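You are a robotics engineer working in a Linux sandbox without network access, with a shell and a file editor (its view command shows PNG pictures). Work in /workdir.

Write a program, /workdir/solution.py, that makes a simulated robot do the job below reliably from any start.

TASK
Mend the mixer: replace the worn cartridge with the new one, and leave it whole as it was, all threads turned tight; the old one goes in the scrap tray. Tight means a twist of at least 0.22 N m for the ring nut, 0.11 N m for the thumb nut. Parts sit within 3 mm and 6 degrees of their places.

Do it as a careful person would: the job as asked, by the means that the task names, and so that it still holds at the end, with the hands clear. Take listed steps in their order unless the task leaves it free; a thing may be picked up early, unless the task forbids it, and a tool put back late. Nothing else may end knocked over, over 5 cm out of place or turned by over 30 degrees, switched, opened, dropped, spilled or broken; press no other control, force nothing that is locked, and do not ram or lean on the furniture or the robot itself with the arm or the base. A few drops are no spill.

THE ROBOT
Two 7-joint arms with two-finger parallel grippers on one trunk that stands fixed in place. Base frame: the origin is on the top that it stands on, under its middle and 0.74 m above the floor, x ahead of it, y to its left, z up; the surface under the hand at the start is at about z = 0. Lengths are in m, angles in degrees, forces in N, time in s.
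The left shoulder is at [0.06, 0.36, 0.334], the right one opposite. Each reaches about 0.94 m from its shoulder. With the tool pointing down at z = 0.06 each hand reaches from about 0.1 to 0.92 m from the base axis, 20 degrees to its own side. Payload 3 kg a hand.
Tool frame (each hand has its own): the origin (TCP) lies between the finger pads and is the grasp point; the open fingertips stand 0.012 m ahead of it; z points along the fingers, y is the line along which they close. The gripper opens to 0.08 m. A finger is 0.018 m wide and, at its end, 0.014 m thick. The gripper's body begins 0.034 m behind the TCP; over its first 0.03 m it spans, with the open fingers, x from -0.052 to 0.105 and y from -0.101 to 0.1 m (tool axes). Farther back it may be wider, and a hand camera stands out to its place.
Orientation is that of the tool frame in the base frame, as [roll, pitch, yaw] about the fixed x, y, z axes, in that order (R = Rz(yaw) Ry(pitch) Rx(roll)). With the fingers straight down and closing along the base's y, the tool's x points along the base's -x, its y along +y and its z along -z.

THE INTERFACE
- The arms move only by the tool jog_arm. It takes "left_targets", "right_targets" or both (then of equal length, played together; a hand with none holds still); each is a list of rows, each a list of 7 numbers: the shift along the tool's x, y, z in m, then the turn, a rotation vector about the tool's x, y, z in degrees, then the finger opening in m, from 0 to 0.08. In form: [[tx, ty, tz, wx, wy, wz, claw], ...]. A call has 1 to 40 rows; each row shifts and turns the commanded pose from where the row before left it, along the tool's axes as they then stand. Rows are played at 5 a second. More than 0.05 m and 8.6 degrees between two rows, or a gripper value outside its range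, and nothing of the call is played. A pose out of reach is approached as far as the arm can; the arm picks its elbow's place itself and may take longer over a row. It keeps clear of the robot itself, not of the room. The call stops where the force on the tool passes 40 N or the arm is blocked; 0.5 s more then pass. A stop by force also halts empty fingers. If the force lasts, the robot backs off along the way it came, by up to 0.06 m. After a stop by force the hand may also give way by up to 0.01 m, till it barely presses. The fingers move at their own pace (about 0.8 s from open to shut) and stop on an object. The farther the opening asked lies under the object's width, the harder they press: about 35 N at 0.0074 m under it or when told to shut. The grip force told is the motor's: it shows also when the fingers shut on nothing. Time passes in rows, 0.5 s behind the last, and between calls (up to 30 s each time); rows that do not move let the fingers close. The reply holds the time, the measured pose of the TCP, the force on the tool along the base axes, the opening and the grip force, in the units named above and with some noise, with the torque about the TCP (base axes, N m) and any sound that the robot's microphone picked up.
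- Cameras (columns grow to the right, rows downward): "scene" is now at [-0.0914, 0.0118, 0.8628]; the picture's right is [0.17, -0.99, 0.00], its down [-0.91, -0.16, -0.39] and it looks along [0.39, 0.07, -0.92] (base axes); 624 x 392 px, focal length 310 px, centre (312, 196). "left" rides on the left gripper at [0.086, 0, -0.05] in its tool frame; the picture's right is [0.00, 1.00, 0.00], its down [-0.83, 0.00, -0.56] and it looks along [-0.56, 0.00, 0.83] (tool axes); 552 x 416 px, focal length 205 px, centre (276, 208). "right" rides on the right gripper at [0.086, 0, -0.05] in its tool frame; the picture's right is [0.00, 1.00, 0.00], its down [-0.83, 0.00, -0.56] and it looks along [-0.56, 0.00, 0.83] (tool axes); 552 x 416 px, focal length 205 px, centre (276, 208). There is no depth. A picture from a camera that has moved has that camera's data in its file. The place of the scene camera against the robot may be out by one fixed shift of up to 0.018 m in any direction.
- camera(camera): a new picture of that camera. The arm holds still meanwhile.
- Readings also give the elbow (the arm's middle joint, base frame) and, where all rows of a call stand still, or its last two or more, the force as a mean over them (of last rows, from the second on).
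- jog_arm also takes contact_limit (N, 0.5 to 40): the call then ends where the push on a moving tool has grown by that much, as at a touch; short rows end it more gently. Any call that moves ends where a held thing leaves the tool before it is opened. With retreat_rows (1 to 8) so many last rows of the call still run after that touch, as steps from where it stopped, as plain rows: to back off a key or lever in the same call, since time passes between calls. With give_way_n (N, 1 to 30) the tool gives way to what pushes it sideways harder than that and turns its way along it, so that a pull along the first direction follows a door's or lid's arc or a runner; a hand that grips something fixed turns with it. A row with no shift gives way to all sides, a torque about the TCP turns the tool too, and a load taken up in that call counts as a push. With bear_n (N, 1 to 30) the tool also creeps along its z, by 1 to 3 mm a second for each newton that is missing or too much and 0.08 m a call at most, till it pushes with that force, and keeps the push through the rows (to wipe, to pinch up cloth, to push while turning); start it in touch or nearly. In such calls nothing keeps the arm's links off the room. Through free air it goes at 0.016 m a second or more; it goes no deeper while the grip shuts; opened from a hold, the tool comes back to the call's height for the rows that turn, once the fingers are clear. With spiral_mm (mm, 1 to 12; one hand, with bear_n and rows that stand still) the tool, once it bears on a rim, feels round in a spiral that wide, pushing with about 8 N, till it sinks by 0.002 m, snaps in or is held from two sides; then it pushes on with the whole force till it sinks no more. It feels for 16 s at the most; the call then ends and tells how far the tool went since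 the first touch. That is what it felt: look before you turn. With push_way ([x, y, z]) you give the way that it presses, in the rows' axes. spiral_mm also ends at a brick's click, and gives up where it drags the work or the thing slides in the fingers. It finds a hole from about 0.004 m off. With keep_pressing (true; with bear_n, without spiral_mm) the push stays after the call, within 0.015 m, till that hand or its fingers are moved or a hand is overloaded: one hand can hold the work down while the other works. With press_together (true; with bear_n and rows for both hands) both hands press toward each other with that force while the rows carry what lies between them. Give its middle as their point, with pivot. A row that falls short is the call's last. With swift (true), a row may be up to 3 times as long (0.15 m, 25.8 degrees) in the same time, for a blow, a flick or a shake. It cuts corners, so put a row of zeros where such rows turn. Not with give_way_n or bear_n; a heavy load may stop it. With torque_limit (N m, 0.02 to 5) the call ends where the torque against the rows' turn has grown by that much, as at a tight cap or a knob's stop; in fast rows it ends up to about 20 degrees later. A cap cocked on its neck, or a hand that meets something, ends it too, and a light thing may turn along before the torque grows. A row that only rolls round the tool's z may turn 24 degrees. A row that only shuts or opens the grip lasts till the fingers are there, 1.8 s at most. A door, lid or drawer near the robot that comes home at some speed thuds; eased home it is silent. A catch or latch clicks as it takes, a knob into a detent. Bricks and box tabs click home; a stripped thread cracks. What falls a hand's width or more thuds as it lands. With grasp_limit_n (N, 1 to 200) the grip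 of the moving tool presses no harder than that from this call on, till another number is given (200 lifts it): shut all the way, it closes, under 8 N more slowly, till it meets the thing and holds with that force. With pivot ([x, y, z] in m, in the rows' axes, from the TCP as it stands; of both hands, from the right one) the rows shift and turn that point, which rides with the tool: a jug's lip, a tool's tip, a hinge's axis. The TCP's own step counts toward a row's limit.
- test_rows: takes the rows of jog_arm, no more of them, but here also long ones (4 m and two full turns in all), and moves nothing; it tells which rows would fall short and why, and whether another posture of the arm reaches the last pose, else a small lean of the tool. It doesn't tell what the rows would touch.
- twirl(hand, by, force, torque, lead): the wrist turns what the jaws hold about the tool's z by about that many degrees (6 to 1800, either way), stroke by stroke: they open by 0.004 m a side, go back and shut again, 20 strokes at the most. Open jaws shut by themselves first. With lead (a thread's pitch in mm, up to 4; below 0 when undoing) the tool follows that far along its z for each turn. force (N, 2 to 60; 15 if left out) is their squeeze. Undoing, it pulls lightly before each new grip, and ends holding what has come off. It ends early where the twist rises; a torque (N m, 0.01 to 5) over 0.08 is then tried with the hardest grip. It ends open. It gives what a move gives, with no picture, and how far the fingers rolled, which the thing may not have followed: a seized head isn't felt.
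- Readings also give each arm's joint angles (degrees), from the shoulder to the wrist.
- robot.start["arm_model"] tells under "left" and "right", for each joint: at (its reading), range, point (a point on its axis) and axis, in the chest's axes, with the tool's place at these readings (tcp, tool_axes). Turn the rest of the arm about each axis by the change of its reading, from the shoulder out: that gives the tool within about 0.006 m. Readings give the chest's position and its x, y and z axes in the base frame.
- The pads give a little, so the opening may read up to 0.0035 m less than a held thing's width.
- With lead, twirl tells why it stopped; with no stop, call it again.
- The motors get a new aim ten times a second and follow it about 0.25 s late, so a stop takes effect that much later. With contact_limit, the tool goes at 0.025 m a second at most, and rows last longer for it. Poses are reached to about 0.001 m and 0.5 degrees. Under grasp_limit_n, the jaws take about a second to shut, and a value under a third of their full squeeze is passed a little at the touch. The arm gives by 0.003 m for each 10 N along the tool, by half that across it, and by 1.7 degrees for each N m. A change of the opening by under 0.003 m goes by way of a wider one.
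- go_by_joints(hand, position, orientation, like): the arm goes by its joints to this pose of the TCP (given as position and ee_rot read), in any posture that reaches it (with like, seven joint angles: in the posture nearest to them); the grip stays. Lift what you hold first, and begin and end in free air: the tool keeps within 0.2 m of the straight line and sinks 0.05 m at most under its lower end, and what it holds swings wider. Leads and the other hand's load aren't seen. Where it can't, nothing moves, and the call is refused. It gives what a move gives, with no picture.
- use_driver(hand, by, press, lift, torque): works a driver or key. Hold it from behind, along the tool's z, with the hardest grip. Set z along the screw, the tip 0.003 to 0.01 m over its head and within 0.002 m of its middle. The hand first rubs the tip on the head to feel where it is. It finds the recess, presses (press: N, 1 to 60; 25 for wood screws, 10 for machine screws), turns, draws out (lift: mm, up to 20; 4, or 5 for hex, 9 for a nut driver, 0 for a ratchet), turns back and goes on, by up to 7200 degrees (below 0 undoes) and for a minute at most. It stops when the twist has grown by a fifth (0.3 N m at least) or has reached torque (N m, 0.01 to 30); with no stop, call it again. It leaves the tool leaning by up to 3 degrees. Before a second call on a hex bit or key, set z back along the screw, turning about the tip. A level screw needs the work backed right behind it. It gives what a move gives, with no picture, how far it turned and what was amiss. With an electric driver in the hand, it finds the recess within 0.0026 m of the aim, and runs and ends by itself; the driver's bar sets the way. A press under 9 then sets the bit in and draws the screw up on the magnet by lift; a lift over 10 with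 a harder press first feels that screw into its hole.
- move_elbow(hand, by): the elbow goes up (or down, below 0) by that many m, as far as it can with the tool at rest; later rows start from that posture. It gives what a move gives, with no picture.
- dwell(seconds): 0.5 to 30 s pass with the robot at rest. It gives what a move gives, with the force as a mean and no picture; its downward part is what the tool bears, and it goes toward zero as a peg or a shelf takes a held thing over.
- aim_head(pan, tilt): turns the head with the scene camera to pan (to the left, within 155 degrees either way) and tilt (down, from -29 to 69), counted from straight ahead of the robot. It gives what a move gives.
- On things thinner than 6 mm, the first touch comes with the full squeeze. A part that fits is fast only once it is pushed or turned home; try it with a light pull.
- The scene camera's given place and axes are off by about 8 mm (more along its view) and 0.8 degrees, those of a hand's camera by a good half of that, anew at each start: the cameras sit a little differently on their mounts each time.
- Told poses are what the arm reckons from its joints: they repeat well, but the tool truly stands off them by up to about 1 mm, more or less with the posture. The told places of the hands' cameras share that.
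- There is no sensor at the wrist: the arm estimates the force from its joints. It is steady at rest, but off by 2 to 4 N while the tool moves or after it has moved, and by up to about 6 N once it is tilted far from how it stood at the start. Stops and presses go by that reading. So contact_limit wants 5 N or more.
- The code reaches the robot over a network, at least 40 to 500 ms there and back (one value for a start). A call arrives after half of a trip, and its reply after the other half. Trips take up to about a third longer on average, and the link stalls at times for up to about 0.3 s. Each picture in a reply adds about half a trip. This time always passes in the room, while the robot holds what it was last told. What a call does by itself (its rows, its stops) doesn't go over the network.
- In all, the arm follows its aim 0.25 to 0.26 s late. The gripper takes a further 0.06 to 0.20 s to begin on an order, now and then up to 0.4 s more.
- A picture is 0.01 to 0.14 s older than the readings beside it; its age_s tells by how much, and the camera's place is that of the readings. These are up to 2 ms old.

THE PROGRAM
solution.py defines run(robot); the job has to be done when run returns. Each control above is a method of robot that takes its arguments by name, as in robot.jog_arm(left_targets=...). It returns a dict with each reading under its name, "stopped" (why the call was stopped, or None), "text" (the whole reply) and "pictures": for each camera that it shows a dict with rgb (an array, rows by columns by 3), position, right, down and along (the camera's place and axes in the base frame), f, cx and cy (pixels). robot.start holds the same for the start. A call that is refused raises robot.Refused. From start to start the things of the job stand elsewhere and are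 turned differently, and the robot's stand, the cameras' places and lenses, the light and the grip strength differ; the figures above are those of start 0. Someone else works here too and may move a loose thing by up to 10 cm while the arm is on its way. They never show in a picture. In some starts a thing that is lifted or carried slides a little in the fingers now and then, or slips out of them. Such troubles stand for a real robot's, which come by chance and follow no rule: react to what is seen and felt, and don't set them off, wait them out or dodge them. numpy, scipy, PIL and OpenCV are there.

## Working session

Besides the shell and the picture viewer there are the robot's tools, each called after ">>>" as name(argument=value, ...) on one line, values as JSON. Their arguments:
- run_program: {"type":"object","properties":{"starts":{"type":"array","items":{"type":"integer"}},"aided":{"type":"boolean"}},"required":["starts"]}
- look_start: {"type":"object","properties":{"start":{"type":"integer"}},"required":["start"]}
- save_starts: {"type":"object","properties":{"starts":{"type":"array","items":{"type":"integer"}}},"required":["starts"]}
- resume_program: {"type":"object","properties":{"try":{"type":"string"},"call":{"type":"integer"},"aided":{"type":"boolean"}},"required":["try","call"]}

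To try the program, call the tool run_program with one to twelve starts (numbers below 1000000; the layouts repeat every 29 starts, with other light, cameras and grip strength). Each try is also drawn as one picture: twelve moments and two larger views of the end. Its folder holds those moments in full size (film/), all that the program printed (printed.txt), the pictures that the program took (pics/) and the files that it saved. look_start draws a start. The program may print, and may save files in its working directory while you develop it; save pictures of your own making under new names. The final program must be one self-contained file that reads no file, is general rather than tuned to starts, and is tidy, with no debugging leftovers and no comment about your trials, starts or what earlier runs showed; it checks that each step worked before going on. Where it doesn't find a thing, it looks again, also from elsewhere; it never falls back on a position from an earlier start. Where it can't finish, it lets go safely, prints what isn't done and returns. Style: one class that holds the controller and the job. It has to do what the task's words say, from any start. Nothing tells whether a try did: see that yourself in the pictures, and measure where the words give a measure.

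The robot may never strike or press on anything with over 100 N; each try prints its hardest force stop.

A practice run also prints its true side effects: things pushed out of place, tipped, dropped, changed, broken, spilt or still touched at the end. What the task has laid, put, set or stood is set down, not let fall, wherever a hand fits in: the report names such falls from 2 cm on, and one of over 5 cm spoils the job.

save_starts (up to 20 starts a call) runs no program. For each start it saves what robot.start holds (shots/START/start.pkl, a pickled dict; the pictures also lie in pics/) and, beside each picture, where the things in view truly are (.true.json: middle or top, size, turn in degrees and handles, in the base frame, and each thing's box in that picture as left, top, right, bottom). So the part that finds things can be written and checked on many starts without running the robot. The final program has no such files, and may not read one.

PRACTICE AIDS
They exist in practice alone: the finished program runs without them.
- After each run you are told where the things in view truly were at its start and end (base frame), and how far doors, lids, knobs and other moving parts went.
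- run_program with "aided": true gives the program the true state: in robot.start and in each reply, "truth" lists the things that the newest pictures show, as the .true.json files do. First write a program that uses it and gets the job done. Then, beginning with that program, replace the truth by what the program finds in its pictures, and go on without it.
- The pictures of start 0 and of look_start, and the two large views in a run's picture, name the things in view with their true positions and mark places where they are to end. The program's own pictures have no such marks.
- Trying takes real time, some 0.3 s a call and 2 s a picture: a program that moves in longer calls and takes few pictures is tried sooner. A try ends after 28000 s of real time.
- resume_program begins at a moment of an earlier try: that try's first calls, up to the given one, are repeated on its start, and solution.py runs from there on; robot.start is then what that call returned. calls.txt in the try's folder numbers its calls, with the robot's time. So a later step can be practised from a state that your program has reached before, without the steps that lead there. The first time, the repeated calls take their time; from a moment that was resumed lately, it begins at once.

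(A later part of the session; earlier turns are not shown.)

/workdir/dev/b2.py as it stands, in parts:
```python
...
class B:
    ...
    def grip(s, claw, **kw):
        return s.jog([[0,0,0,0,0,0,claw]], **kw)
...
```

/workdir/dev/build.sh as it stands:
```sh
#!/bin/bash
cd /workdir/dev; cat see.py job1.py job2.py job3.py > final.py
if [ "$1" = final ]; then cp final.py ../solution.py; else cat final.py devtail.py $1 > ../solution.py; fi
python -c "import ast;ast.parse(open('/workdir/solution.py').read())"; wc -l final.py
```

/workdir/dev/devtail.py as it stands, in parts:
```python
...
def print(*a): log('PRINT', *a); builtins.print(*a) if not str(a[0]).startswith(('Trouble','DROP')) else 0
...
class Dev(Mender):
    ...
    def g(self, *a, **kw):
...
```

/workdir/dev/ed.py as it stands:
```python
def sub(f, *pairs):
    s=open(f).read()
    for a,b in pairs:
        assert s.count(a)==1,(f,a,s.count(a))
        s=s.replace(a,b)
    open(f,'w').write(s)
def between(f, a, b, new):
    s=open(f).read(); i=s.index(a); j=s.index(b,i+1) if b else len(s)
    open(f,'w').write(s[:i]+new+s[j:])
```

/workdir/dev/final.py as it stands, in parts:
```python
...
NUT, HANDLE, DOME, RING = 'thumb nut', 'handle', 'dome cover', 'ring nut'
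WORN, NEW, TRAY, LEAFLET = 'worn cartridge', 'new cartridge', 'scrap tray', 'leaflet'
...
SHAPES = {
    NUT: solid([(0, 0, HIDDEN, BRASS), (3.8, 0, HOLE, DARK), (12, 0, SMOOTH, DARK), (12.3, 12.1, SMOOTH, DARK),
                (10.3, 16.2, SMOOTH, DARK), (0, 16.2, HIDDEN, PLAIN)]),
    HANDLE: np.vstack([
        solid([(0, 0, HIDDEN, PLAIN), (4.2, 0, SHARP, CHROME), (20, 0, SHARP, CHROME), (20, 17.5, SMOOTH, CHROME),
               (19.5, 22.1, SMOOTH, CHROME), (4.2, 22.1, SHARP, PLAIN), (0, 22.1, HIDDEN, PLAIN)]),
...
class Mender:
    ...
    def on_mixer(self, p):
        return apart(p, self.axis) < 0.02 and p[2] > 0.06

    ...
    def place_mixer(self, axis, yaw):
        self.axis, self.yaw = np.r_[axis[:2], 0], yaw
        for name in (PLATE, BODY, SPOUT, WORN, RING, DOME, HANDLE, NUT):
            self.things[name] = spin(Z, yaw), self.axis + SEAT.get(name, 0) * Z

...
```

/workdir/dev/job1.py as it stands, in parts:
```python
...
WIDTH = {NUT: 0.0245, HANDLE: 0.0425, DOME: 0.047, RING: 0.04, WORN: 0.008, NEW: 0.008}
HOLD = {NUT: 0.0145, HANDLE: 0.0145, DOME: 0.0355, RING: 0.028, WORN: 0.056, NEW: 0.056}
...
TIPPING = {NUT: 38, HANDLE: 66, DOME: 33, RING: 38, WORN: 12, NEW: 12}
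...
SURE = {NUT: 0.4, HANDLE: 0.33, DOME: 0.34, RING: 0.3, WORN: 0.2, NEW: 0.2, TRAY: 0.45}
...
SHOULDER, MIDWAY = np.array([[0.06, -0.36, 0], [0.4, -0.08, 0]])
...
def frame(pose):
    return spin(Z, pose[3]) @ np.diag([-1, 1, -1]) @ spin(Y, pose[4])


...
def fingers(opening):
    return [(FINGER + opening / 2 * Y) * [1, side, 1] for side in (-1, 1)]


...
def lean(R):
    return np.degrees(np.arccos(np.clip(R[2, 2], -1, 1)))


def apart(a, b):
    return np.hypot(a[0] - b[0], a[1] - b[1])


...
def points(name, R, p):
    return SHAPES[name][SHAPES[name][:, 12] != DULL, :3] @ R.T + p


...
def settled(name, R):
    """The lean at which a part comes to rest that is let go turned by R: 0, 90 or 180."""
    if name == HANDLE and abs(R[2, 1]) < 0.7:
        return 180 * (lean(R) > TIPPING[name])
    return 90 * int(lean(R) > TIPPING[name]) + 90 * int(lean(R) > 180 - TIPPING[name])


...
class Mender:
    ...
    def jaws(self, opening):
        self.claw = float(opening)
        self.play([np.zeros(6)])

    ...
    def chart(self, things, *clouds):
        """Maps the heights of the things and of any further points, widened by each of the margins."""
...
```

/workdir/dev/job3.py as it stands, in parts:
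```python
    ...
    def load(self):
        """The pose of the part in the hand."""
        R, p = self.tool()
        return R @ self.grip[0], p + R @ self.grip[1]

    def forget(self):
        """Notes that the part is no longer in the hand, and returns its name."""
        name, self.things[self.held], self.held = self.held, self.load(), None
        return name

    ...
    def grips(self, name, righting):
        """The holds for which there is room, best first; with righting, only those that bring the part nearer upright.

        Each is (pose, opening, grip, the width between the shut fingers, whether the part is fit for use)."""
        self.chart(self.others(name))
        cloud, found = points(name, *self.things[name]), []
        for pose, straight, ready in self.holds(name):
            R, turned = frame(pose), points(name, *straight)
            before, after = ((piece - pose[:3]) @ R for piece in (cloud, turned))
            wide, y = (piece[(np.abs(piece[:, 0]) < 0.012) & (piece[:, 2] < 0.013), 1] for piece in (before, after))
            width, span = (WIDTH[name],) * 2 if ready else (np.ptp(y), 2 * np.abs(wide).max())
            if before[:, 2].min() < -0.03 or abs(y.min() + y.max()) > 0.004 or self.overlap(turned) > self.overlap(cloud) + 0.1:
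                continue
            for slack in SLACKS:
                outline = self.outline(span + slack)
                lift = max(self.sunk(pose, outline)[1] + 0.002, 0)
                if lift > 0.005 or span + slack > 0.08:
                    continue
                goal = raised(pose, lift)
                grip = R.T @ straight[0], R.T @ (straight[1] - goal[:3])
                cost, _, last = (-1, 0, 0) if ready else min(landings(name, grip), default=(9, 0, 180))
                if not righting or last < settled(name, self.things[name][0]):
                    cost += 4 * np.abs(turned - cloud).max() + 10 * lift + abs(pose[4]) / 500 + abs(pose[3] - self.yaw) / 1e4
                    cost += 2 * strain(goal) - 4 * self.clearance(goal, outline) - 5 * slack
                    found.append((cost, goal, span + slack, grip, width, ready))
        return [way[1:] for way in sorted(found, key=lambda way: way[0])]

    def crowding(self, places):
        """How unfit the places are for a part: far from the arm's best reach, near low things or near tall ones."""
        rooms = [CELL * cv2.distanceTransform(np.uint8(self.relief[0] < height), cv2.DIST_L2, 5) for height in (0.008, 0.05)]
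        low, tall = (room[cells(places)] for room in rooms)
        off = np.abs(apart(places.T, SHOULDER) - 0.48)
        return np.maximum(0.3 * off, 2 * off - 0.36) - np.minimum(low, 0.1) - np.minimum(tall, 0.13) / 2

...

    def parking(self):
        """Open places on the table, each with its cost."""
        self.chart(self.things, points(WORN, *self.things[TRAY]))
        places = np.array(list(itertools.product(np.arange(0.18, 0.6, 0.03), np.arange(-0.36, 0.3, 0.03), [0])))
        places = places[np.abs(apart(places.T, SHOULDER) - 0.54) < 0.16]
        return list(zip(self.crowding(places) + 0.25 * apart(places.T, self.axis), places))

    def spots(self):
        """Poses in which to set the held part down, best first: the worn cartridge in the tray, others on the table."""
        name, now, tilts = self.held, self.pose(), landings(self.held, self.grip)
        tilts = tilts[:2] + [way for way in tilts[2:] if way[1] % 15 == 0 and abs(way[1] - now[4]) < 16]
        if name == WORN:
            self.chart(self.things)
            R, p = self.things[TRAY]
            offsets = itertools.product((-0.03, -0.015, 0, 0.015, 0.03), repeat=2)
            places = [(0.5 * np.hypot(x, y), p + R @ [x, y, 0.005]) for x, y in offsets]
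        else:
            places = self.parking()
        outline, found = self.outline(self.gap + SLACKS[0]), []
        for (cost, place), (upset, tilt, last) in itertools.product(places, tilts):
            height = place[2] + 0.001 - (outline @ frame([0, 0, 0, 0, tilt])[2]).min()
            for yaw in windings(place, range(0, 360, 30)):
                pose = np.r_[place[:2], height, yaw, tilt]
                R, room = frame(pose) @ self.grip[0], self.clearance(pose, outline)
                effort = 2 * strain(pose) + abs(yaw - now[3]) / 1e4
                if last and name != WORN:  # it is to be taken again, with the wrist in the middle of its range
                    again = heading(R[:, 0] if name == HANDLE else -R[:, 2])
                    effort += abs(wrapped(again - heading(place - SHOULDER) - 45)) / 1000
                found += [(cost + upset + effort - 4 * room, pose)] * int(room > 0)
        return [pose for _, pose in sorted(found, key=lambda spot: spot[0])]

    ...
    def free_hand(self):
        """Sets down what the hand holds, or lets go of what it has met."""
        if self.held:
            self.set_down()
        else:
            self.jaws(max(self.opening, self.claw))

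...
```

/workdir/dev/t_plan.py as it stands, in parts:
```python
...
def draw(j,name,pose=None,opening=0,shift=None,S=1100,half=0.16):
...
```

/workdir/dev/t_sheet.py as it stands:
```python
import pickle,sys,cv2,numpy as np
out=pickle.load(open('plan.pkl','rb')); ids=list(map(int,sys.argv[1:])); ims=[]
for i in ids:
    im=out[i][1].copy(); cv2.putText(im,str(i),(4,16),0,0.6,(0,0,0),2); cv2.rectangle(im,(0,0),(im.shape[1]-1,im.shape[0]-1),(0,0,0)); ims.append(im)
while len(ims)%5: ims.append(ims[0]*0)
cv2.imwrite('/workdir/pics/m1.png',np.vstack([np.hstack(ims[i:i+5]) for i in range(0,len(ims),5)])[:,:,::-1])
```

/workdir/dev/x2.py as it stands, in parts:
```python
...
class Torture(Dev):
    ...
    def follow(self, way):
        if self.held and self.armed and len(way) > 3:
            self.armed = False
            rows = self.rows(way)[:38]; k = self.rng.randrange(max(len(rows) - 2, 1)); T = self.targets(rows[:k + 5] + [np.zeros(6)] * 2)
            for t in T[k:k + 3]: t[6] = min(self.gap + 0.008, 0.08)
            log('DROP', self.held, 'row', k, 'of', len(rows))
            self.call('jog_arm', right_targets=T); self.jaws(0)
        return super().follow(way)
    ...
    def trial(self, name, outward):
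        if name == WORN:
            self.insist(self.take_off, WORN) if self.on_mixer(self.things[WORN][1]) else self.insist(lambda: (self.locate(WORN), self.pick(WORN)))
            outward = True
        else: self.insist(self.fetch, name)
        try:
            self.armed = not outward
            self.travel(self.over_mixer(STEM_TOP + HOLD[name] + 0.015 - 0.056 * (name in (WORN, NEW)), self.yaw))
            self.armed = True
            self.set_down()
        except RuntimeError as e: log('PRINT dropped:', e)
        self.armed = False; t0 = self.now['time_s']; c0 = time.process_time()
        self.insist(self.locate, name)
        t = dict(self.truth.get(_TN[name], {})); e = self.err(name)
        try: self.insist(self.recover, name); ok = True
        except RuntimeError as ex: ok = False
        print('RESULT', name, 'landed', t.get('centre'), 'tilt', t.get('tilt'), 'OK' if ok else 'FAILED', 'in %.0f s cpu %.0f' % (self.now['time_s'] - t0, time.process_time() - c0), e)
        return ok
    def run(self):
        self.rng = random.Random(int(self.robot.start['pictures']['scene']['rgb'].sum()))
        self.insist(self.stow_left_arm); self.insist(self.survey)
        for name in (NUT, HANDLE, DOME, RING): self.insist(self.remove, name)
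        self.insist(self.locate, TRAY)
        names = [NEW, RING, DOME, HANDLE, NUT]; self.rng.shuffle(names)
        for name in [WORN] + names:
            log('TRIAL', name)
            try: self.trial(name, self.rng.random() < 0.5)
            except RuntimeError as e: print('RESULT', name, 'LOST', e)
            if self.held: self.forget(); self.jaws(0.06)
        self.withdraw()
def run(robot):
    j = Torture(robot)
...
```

View /workdir/pics/m1.png

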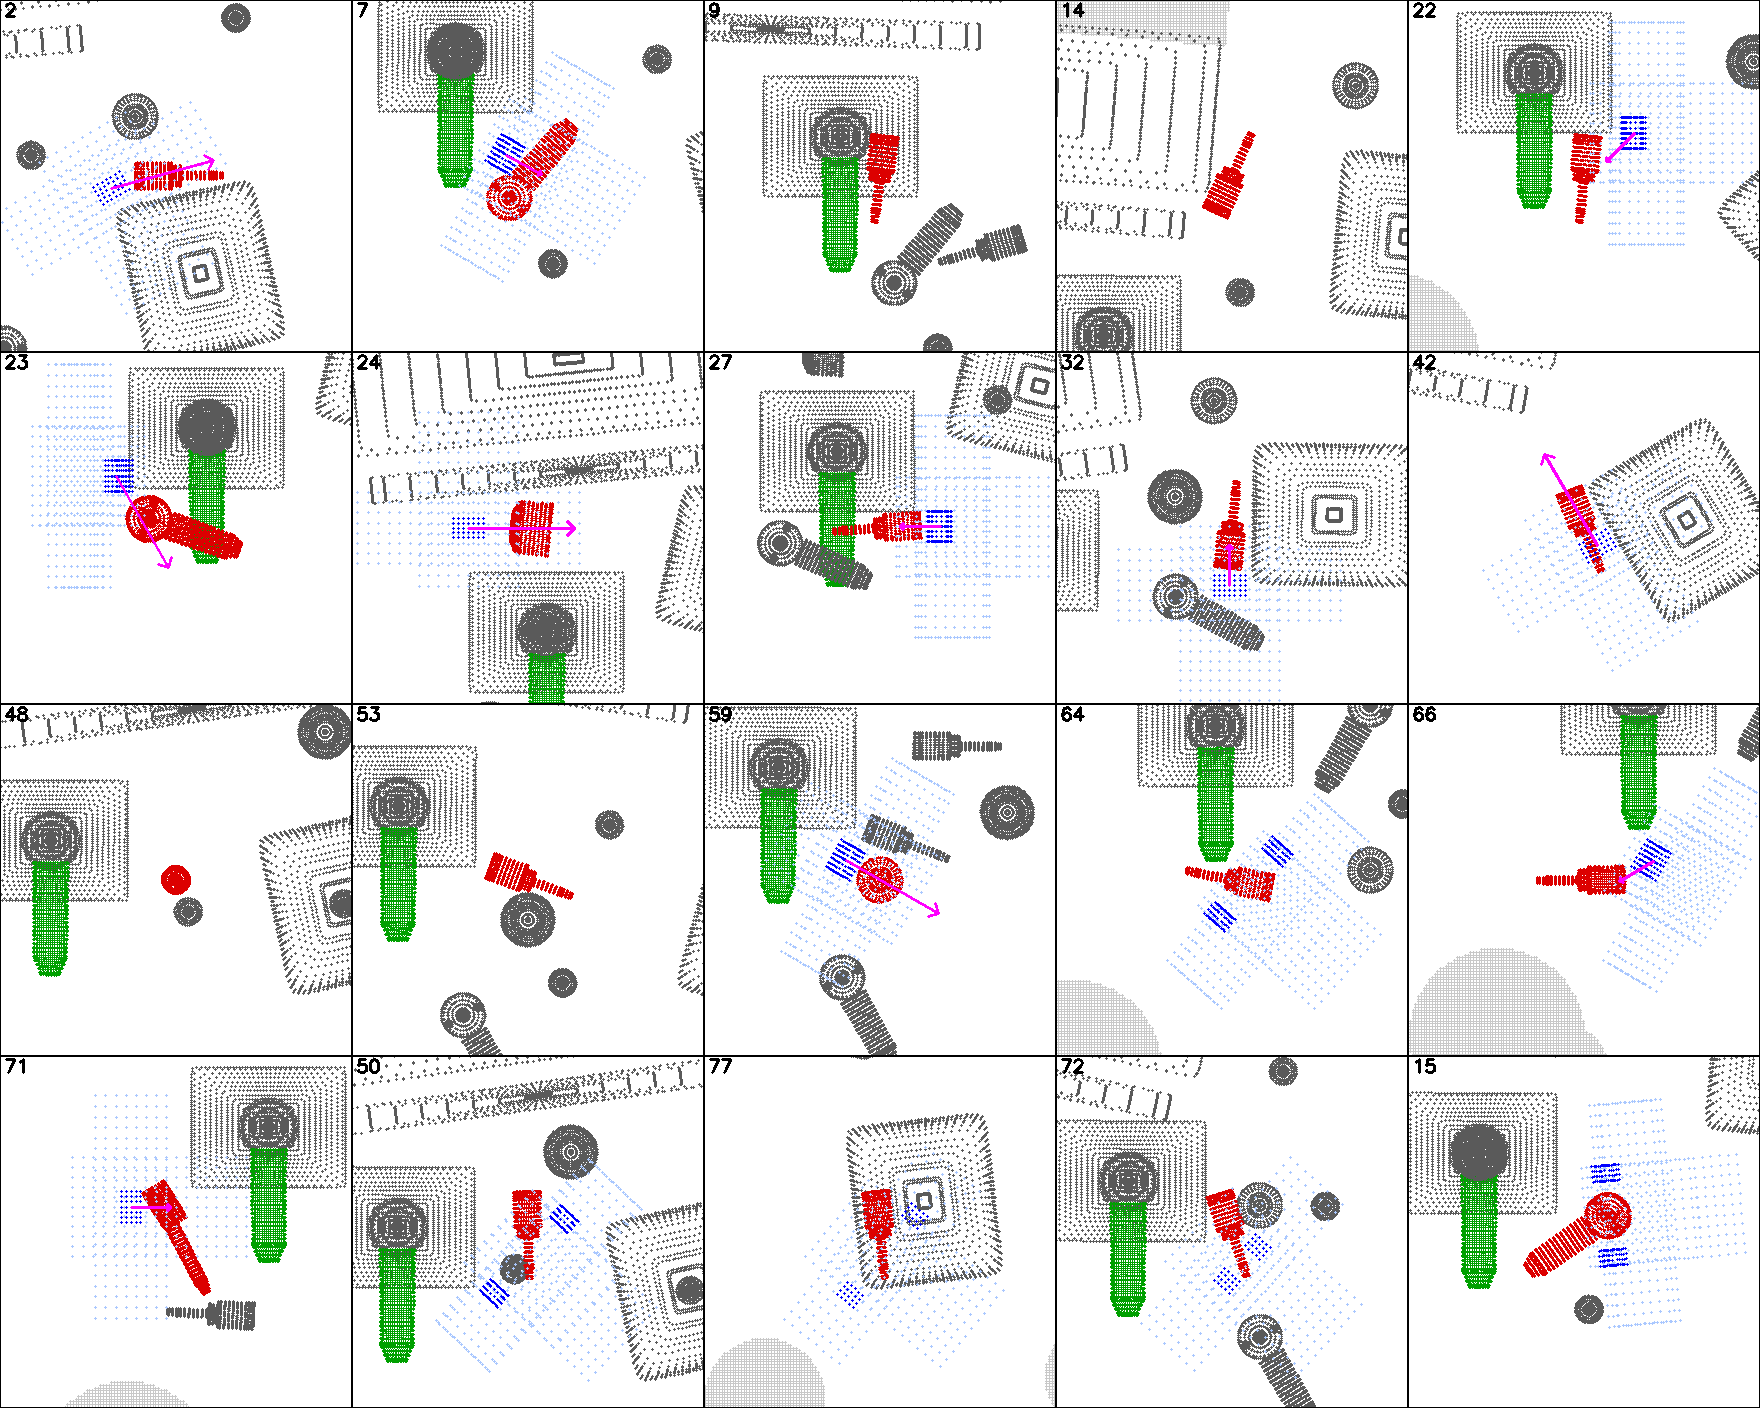

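```bash
cd /workdir/dev; python - <<'EOF'
from ed import *
between('job3.py', "    def parking(self):", "    def spots(self):", '''    def parking(self):
        """Open places on the table, each with its cost: away from the mixer, and from the other things' ways to it."""
        self.chart(self.things, points(WORN, *self.things[TRAY]))
        places = np.array(list(itertools.product(np.arange(0.15, 0.62, 0.03), np.arange(-0.45, 0.2, 0.03), [0])))
        places = places[np.abs(apart(places.T, SHOULDER) - 0.54) < 0.16]
        far = apart(places.T, self.axis)
        costs = self.crowding(places) + 0.1 * far + 0.5 * np.maximum(0.25 - far, 0)
        for p in (p for name, (_, p) in self.things.items() if name in SURE and not self.on_mixer(p)):
            aside = np.abs(np.cross(places - self.axis, p - self.axis)[:, 2]) / np.maximum(far, apart(p, self.axis))
            costs += 0.3 * np.maximum(0.09 - aside, 0)
        return sorted(zip(costs, places), key=lambda spot: spot[0])[:50]

''')
sub('job3.py',
("np.minimum(low, 0.1) - np.minimum(tall, 0.13) / 2", "np.minimum(low, 0.12) - np.minimum(tall, 0.15) / 2"),
("""                outline = self.outline(span + slack)
""", """                swept = [finger for gap in np.arange(width, span + slack, 0.02) for finger in fingers(gap)]
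                outline = np.vstack([self.outline(span + slack), *swept])
"""))
EOF
./build.sh; cat > t_park.py <<'EOF'
from t_plan import *
def lay(f):
    d=load(f); j,_=setup(d); j.held=None; th=j.things
    if any(not j.on_mixer(th[n][1]) for n in (NUT,HANDLE)): return
    s=''
    for n in (NUT,HANDLE,DOME,RING):
        R,p=j.things.pop(n); F=frame([0,0,0,0,0]); j.held=n; j.grip=(F.T@R,HOLD[n]*Z); j.gap=WIDTH[n]
        j.pose=lambda: np.r_[j.axis[:2],0.2,0,0]
        P=j.spots()[0]; j.things[n]=frame(P)@j.grip[0],P[:3]*[1,1,0]; j.held=None; s+=' %s'%P[[0,1,3,4]].round(2)
    ok=[bool((g:=j.grips(n,False)) and g[0][4]) for n in (NUT,HANDLE,DOME,RING,NEW)]
    j.things['x']=LEVEL,np.array([0.33,-0.06,0]); SHAPES['x']=SHAPES[NUT][:1]
    im=draw(j,'x',S=410,half=0.42)
    return f[14:26]+s+str(all(ok)),im,0,0
if __name__=='__main__':
    fs=[sorted(glob.glob(d+'/v*'))[8] for d in sorted(glob.glob('/workdir/runs/036_*')+glob.glob('/workdir/runs/038_*'))]
    fs=[[g for g in sorted(glob.glob(os.path.dirname(f)+'/v*')) if 'survey' not in g][0] for f in fs]
    def fix(f): return f
    def lay2(f):
        return lay(f)
    import t_drop
    _s=setup
    def setup(d):
        j,v=_s(d); j.place_mixer(j.axis,j.yaw); return j,v
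    out=[x for x in map(lay,fs) if x]
    for i,o in enumerate(out): print(i,o[0])
    pickle.dump(out,open('plan.pkl','wb'))
EOF
python t_park.py; python t_sheet.py $(seq 0 19)
```

```text
1215 final.pyTraceback (most recent call last):
  File "/workdir/dev/t_park.py", line 24, in <module>
    out=[x for x in map(lay,fs) if x]
                    ~~~^^^^^^^^
  File "/workdir/dev/t_park.py", line 10, in lay
    ok=[bool((g:=j.grips(n,False)) and g[0][4]) for n in (NUT,HANDLE,DOME,RING,NEW)]
                 ~~~~~~~^^^^^^^^^
  File "/workdir/dev/final.py", line 833, in grips
    cloud, found = points(name, *self.things[name]), []
                                 ~~~~~~~~~~~^^^^^^
KeyError: 'new cartridge'
```

View /workdir/pics/m1.png

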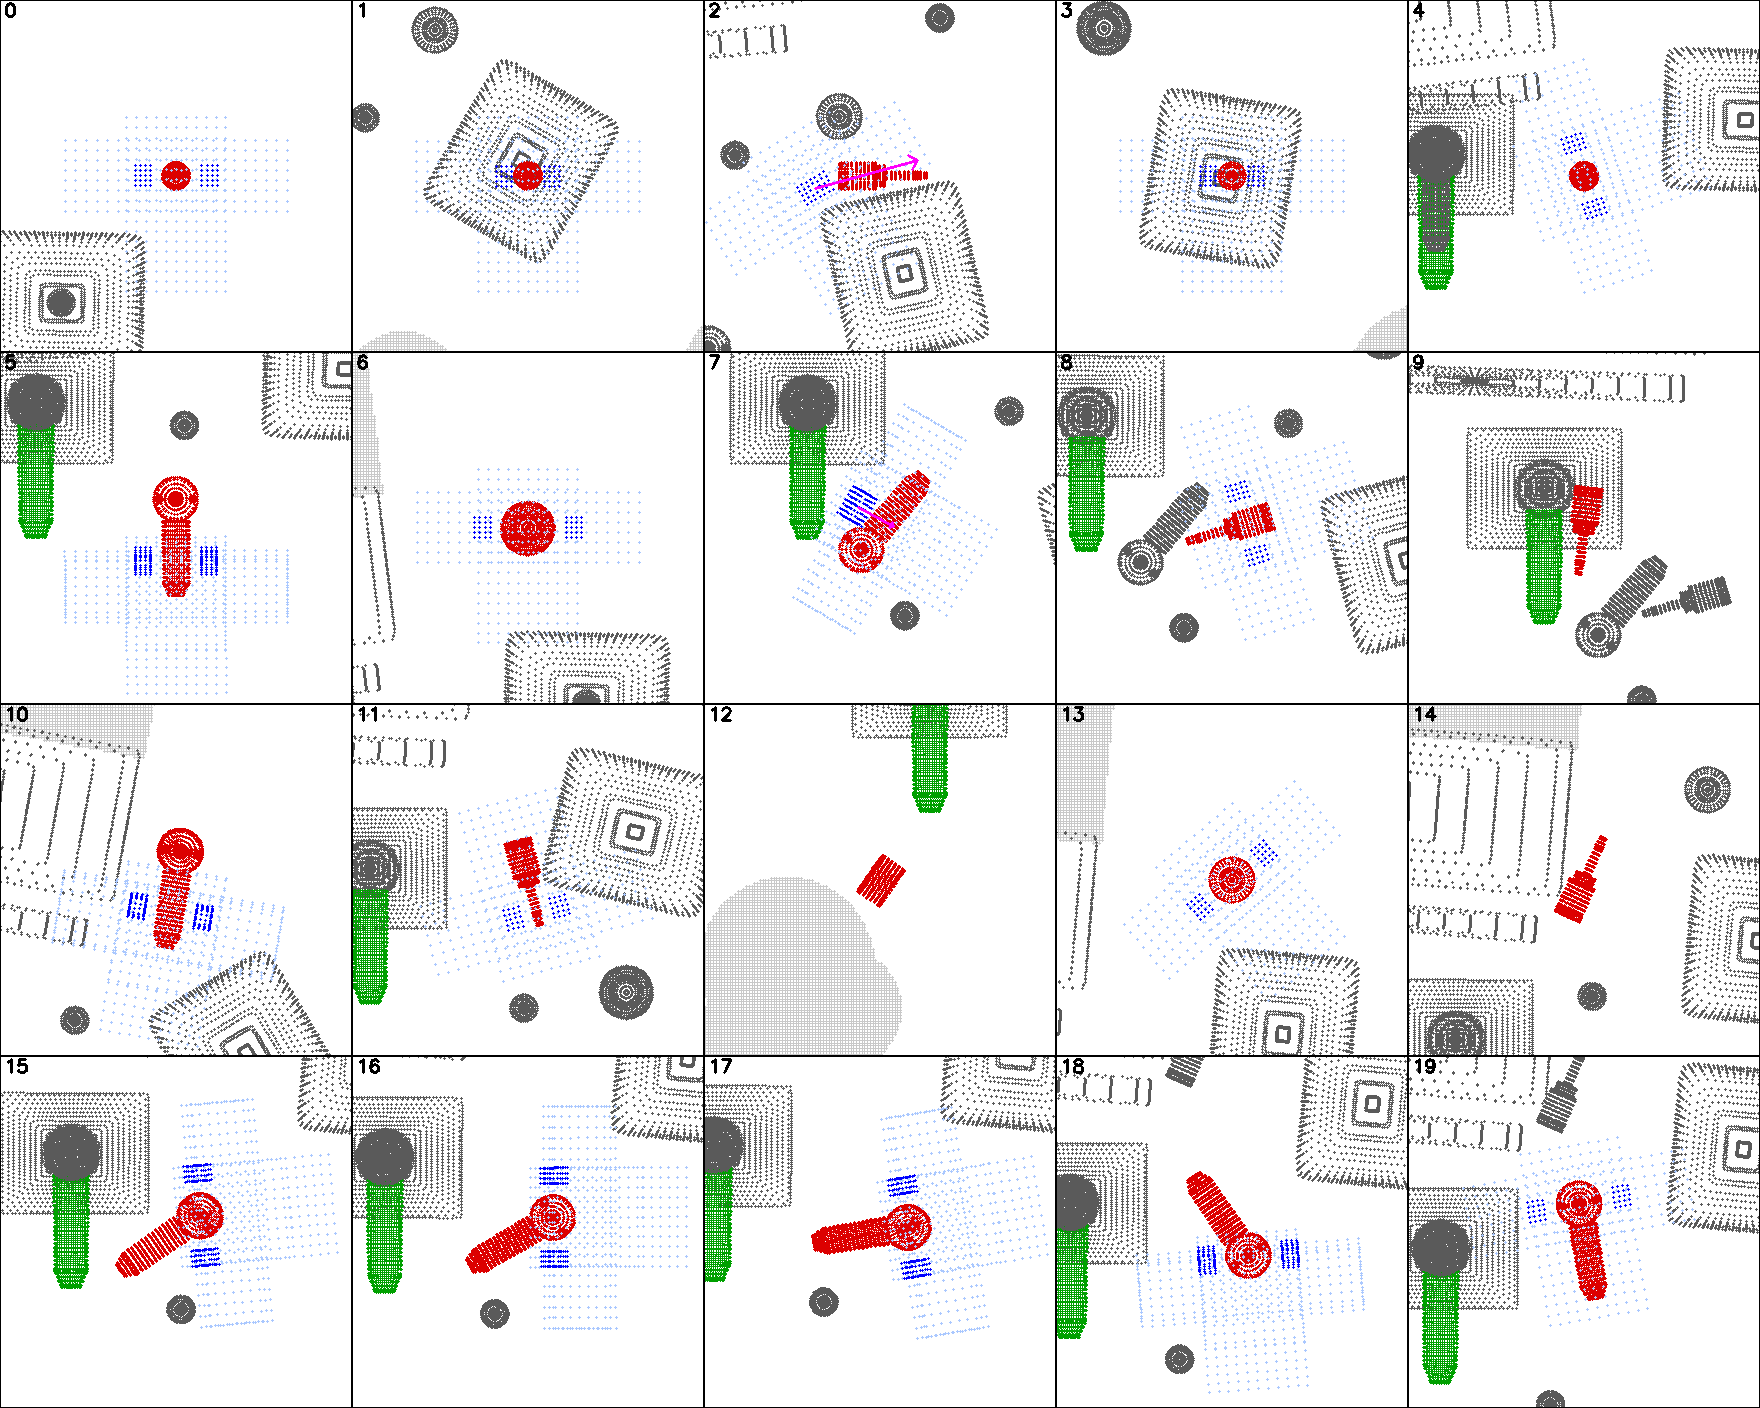

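```bash
cd /workdir/dev; python - <<'EOF'
from ed import *
sub('job1.py',
("""        return 180 * (lean(R) > TIPPING[name])
""", """        return 180 * int(lean(R) > (TIPPING[name] if R[2, 0] < 0 else 25))  # it is not to come down on its lever
"""))
sub('t_park.py',("    if any(not j.on_mixer","    if NEW not in th: return\n    if any(not j.on_mixer"),
("[[g for g in sorted(glob.glob(os.path.dirname(f)+'/v*')) if 'survey' not in g][0] for f in fs]","[[g for g in sorted(glob.glob(os.path.dirname(f)+'/v*')) if 'setdown' in g][1] for f in fs]"))
EOF
./build.sh; python t_park.py | cut -c1-150; python t_sheet.py $(seq 0 19)
```

```text
1215 final.py
0 036_start1/v [0.15 0.15 0.   0.  ] [ 0.54 -0.36  0.    0.  ] [ 0.6  -0.18  0.    0.  ] [ 0.54 -0.27 30.    0.  ]True
1 036_start16/ [ 0.54 -0.33  0.    0.  ] [ 0.48 -0.45  0.    0.  ] [ 0.6  -0.42  0.    0.  ] [ 0.45 -0.33  0.    0.  ]True
2 036_start19/ [ 0.42 -0.06  0.    0.  ] [ 0.51 -0.18  0.    0.  ] [ 0.54 -0.06  0.    0.  ] [ 0.51 -0.42  0.    0.  ]True
3 036_start20/ [ 0.54 -0.21  0.    0.  ] [ 0.54 -0.36  0.    0.  ] [ 0.24 -0.   30.    0.  ] [ 0.45 -0.27  0.    0.  ]True
4 036_start21/ [ 0.51 -0.21  0.    0.  ] [ 0.54 -0.36  0.    0.  ] [0.15 0.12 0.   0.  ] [ 0.6  -0.21  0.    0.  ]True
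5 036_start23/ [ 0.54 -0.27  0.    0.  ] [ 0.6  -0.15 30.    0.  ] [0.15 0.15 0.   0.  ] [ 0.54 -0.42  0.    0.  ]True
6 036_start24/ [ 0.54 -0.33  0.    0.  ] [ 0.15  0.18 90.    0.  ] [ 0.51 -0.45  0.    0.  ] [ 0.45 -0.36  0.    0.  ]True
7 036_start25/ [ 0.48 -0.15  0.    0.  ] [ 0.54 -0.36  0.    0.  ] [ 0.36 -0.12  0.    0.  ] [ 0.54 -0.24  0.    0.  ]True
8 036_start28/ [ 0.51 -0.18  0.    0.  ] [0.15 0.12 0.   0.  ] [ 0.45 -0.3   0.    0.  ] [ 0.54 -0.42  0.    0.  ]True
9 036_start3/v [ 0.21 -0.    0.    0.  ] [ 0.54 -0.27  0.    0.  ] [ 0.54 -0.06  0.    0.  ] [ 0.51 -0.42  0.    0.  ]True
10 036_start5/v [ 0.51 -0.18  0.    0.  ] [0.15 0.12 0.   0.  ] [ 0.54 -0.33  0.    0.  ] [ 0.45 -0.45  0.    0.  ]True
11 036_start6/v [ 0.48 -0.15  0.    0.  ] [ 0.51 -0.3   0.    0.  ] [0.15 0.15 0.   0.  ] [ 0.45 -0.45  0.    0.  ]True
12 038_start29/ [ 0.54 -0.36  0.    0.  ] [ 0.45 -0.45  0.    0.  ] [ 0.45 -0.3   0.    0.  ] [ 0.6  -0.45  0.    0.  ]True
13 038_start30/ [0.15 0.15 0.   0.  ] [ 0.54 -0.36  0.    0.  ] [ 0.6  -0.18  0.    0.  ] [  0.15   0.03 150.     0.  ]True
14 038_start31/ [ 0.42 -0.06  0.    0.  ] [ 0.54 -0.12  0.    0.  ] [ 0.54 -0.27  0.    0.  ] [ 0.51 -0.45  0.    0.  ]True
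15 038_start32/ [ 0.21 -0.    0.    0.  ] [ 0.54 -0.27  0.    0.  ] [ 0.54 -0.06  0.    0.  ] [ 0.54 -0.42  0.    0.  ]True
16 038_start33/ [ 0.54 -0.3   0.    0.  ] [ 0.51 -0.45  0.    0.  ] [ 0.6  -0.39  0.    0.  ] [ 0.45 -0.33  0.    0.  ]True
17 038_start34/ [ 0.51 -0.18  0.    0.  ] [0.15 0.12 0.   0.  ] [ 0.54 -0.33  0.    0.  ] [ 0.45 -0.45  0.    0.  ]True
18 038_start35/ [ 0.51 -0.18  0.    0.  ] [ 0.45 -0.3   0.    0.  ] [0.15 0.15 0.   0.  ] [ 0.54 -0.42  0.    0.  ]True
19 038_start36/ [ 0.45 -0.21  0.    0.  ] [0.15 0.15 0.   0.  ] [ 0.54 -0.36  0.    0.  ] [ 0.45 -0.45  0.    0.  ]True
20 038_start37/ [ 0.45 -0.15  0.    0.  ] [ 0.54 -0.27  0.    0.  ] [ 0.48 -0.42  0.    0.  ] [0.15 0.15 0.   0.  ]True
21 038_start38/ [ 0.54 -0.3   0.    0.  ] [ 0.6  -0.18  0.    0.  ] [ 0.48 -0.45  0.    0.  ] [ 0.6  -0.06 60.    0.  ]True
22 038_start39/ [ 0.48 -0.12  0.    0.  ] [0.15 0.12 0.   0.  ] [ 0.6  -0.18  0.    0.  ] [ 0.54 -0.33  0.    0.  ]True
23 038_start40/ [ 0.51 -0.21  0.    0.  ] [ 0.18  0.03 60.    0.  ] [ 0.54 -0.36  0.    0.  ] [ 0.6  -0.24  0.    0.  ]True
```

View /workdir/pics/m1.png

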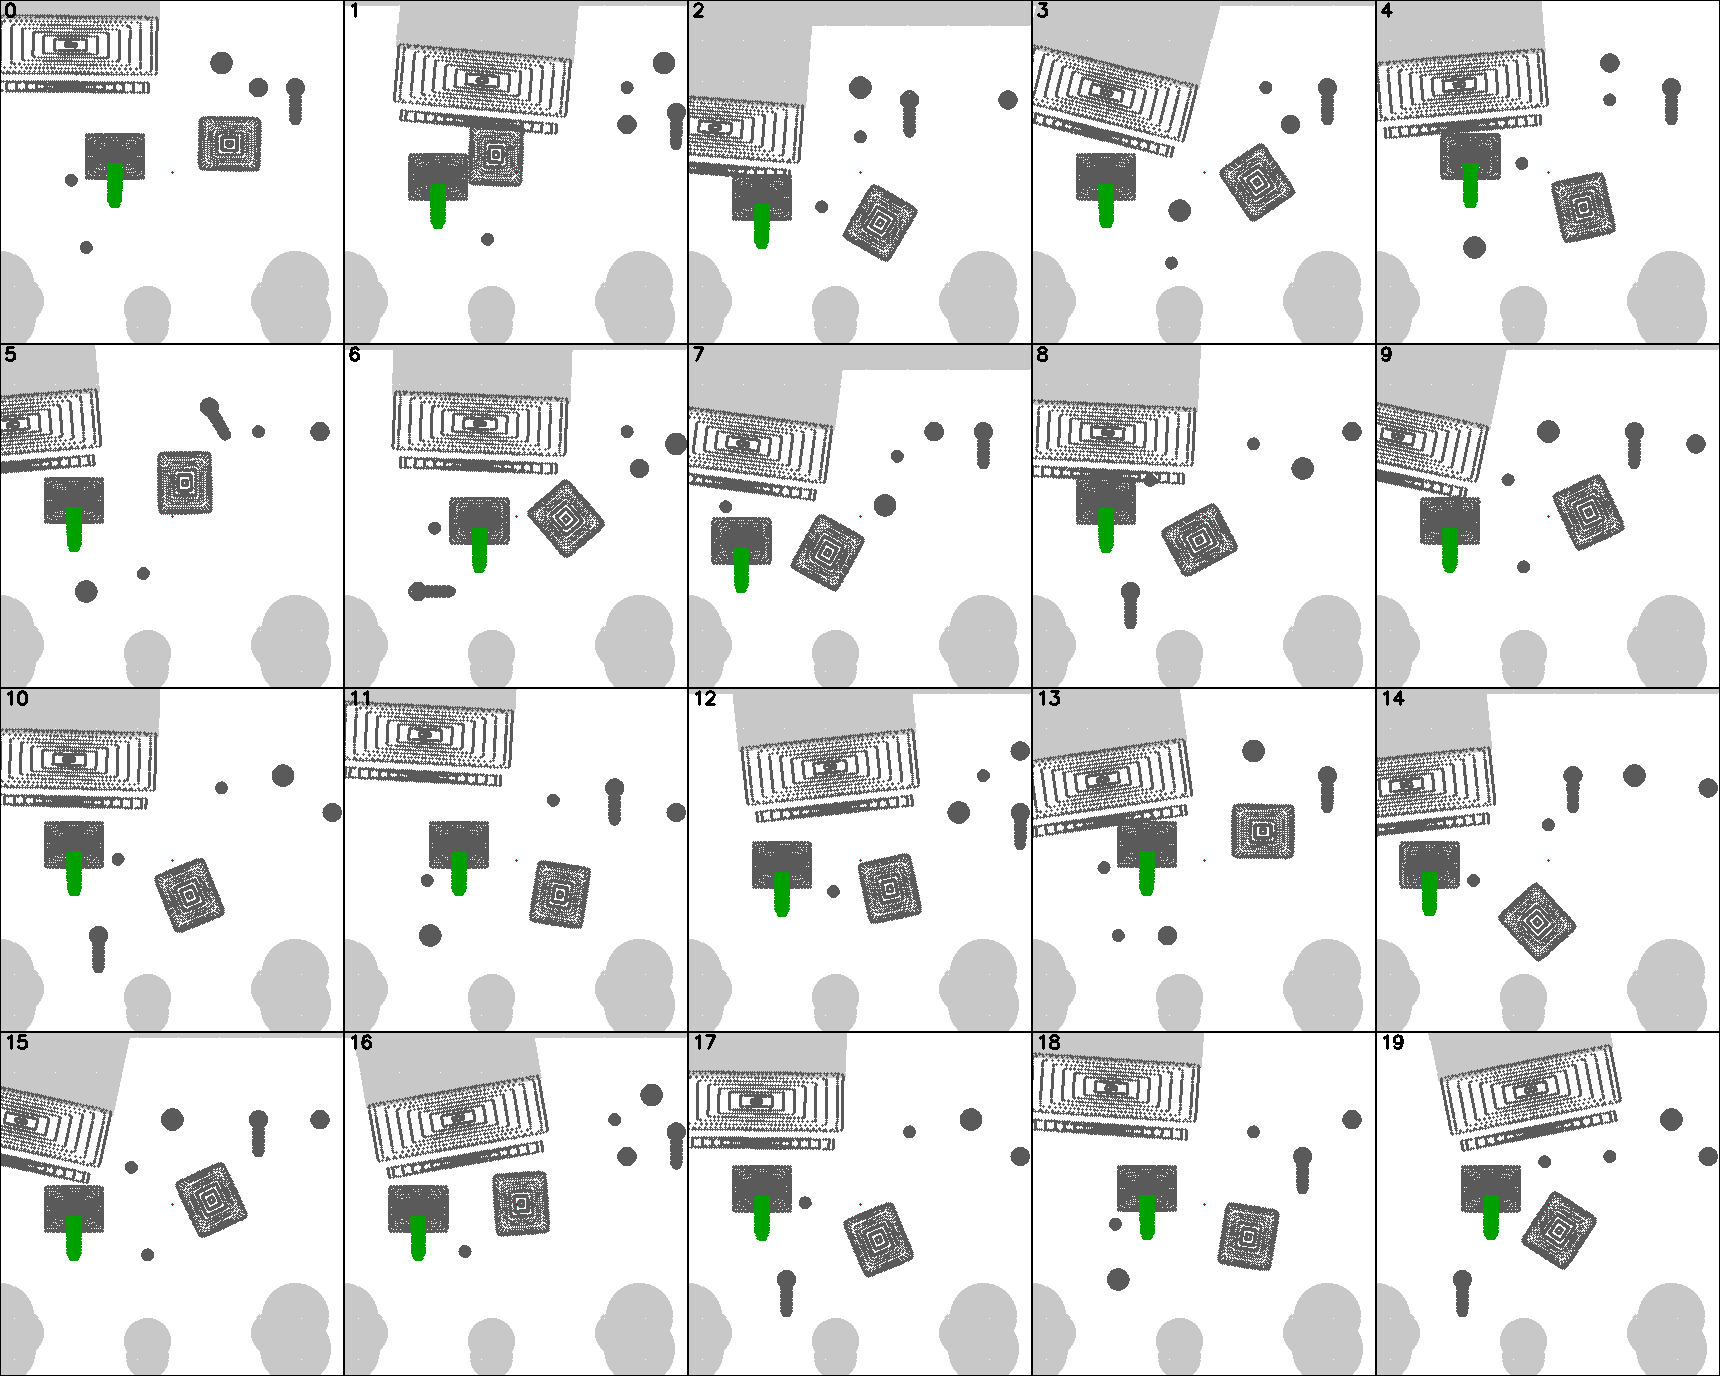

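```bash
cd /workdir/dev; python - <<'EOF'
from ed import *
sub('job3.py',
("np.arange(0.15, 0.62, 0.03), np.arange(-0.45, 0.2, 0.03), [0])))", "np.arange(0.24, 0.62, 0.03), np.arange(-0.42, 0.1, 0.03), [0])))"),
("        places = places[np.abs(apart(places.T, SHOULDER) - 0.54) < 0.16]\n", "        places = places[(np.abs(apart(places.T, SHOULDER) - 0.53) < 0.17) & (apart(places.T, self.axis) < 0.56)]\n"),
("0.1 * far + 0.5 * np.maximum(0.25 - far, 0)", "0.1 * far + 0.6 * np.maximum(0.25 - far, 0)"))
sub('x2.py',("""        self.armed = False; t0 =""","""        self.armed = False
        if self.held: self.free_hand(); print('RESULT', name, 'not dropped'); return True
        t0 ="""),
("            if self.held: self.forget(); self.jaws(0.06)\n","            if self.held: self.forget(); self.jaws(0.06)\n            self.unsure -= {n for n in self.unsure if n in self.things and n == TRAY}\n"))
EOF
./build.sh; python t_park.py | cut -c1-150 | head -12; python t_sheet.py $(seq 0 19)
```

```text
1215 final.py
0 036_start1/v [ 0.54 -0.36  0.    0.  ] [ 0.6  -0.18  0.    0.  ] [ 0.42 -0.42  0.    0.  ] [ 0.54 -0.27  0.    0.  ]True
1 036_start16/ [ 0.54 -0.33  0.    0.  ] [ 0.42 -0.42  0.    0.  ] [ 0.42 -0.3   0.    0.  ] [ 0.36 -0.15  0.    0.  ]True
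2 036_start19/ [ 0.42 -0.06  0.    0.  ] [ 0.51 -0.18  0.    0.  ] [ 0.54 -0.06  0.    0.  ] [ 0.48 -0.33  0.    0.  ]True
3 036_start20/ [ 0.54 -0.21  0.    0.  ] [ 0.48 -0.33  0.    0.  ] [ 0.24 -0.   30.    0.  ] [ 0.6 -0.3  0.   0. ]True
4 036_start21/ [ 0.51 -0.21  0.    0.  ] [ 0.54 -0.36  0.    0.  ] [ 0.6  -0.21  0.    0.  ] [ 0.42 -0.12  0.    0.  ]True
5 036_start23/ [ 0.54 -0.27  0.    0.  ] [ 0.6  -0.15 30.    0.  ] [ 0.6 -0.  60.   0. ] [ 0.42 -0.33  0.    0.  ]True
6 036_start24/ [ 0.54 -0.33  0.    0.  ] [ 0.45 -0.42  0.    0.  ] [ 0.54 -0.42  0.    0.  ] [ 0.6  -0.33  0.    0.  ]True
7 036_start25/ [ 0.48 -0.15  0.    0.  ] [ 0.45 -0.3   0.    0.  ] [ 0.36 -0.15  0.    0.  ] [ 0.57 -0.24  0.    0.  ]True
8 036_start28/ [ 0.51 -0.18  0.    0.  ] [ 0.45 -0.3   0.    0.  ] [ 0.6  -0.27  0.    0.  ] [ 0.39 -0.18  0.    0.  ]True
9 036_start3/v [ 0.54 -0.27  0.    0.  ] [ 0.24 -0.    0.    0.  ] [ 0.54 -0.06  0.    0.  ] [ 0.45 -0.36  0.    0.  ]True
10 036_start5/v [ 0.51 -0.18  0.    0.  ] [ 0.54 -0.33  0.    0.  ] [ 0.42 -0.12  0.    0.  ] [ 0.6  -0.21  0.    0.  ]True
11 036_start6/v [ 0.48 -0.15  0.    0.  ] [ 0.51 -0.3   0.    0.  ] [ 0.42 -0.42  0.    0.  ] [ 0.6  -0.18  0.    0.  ]True
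```

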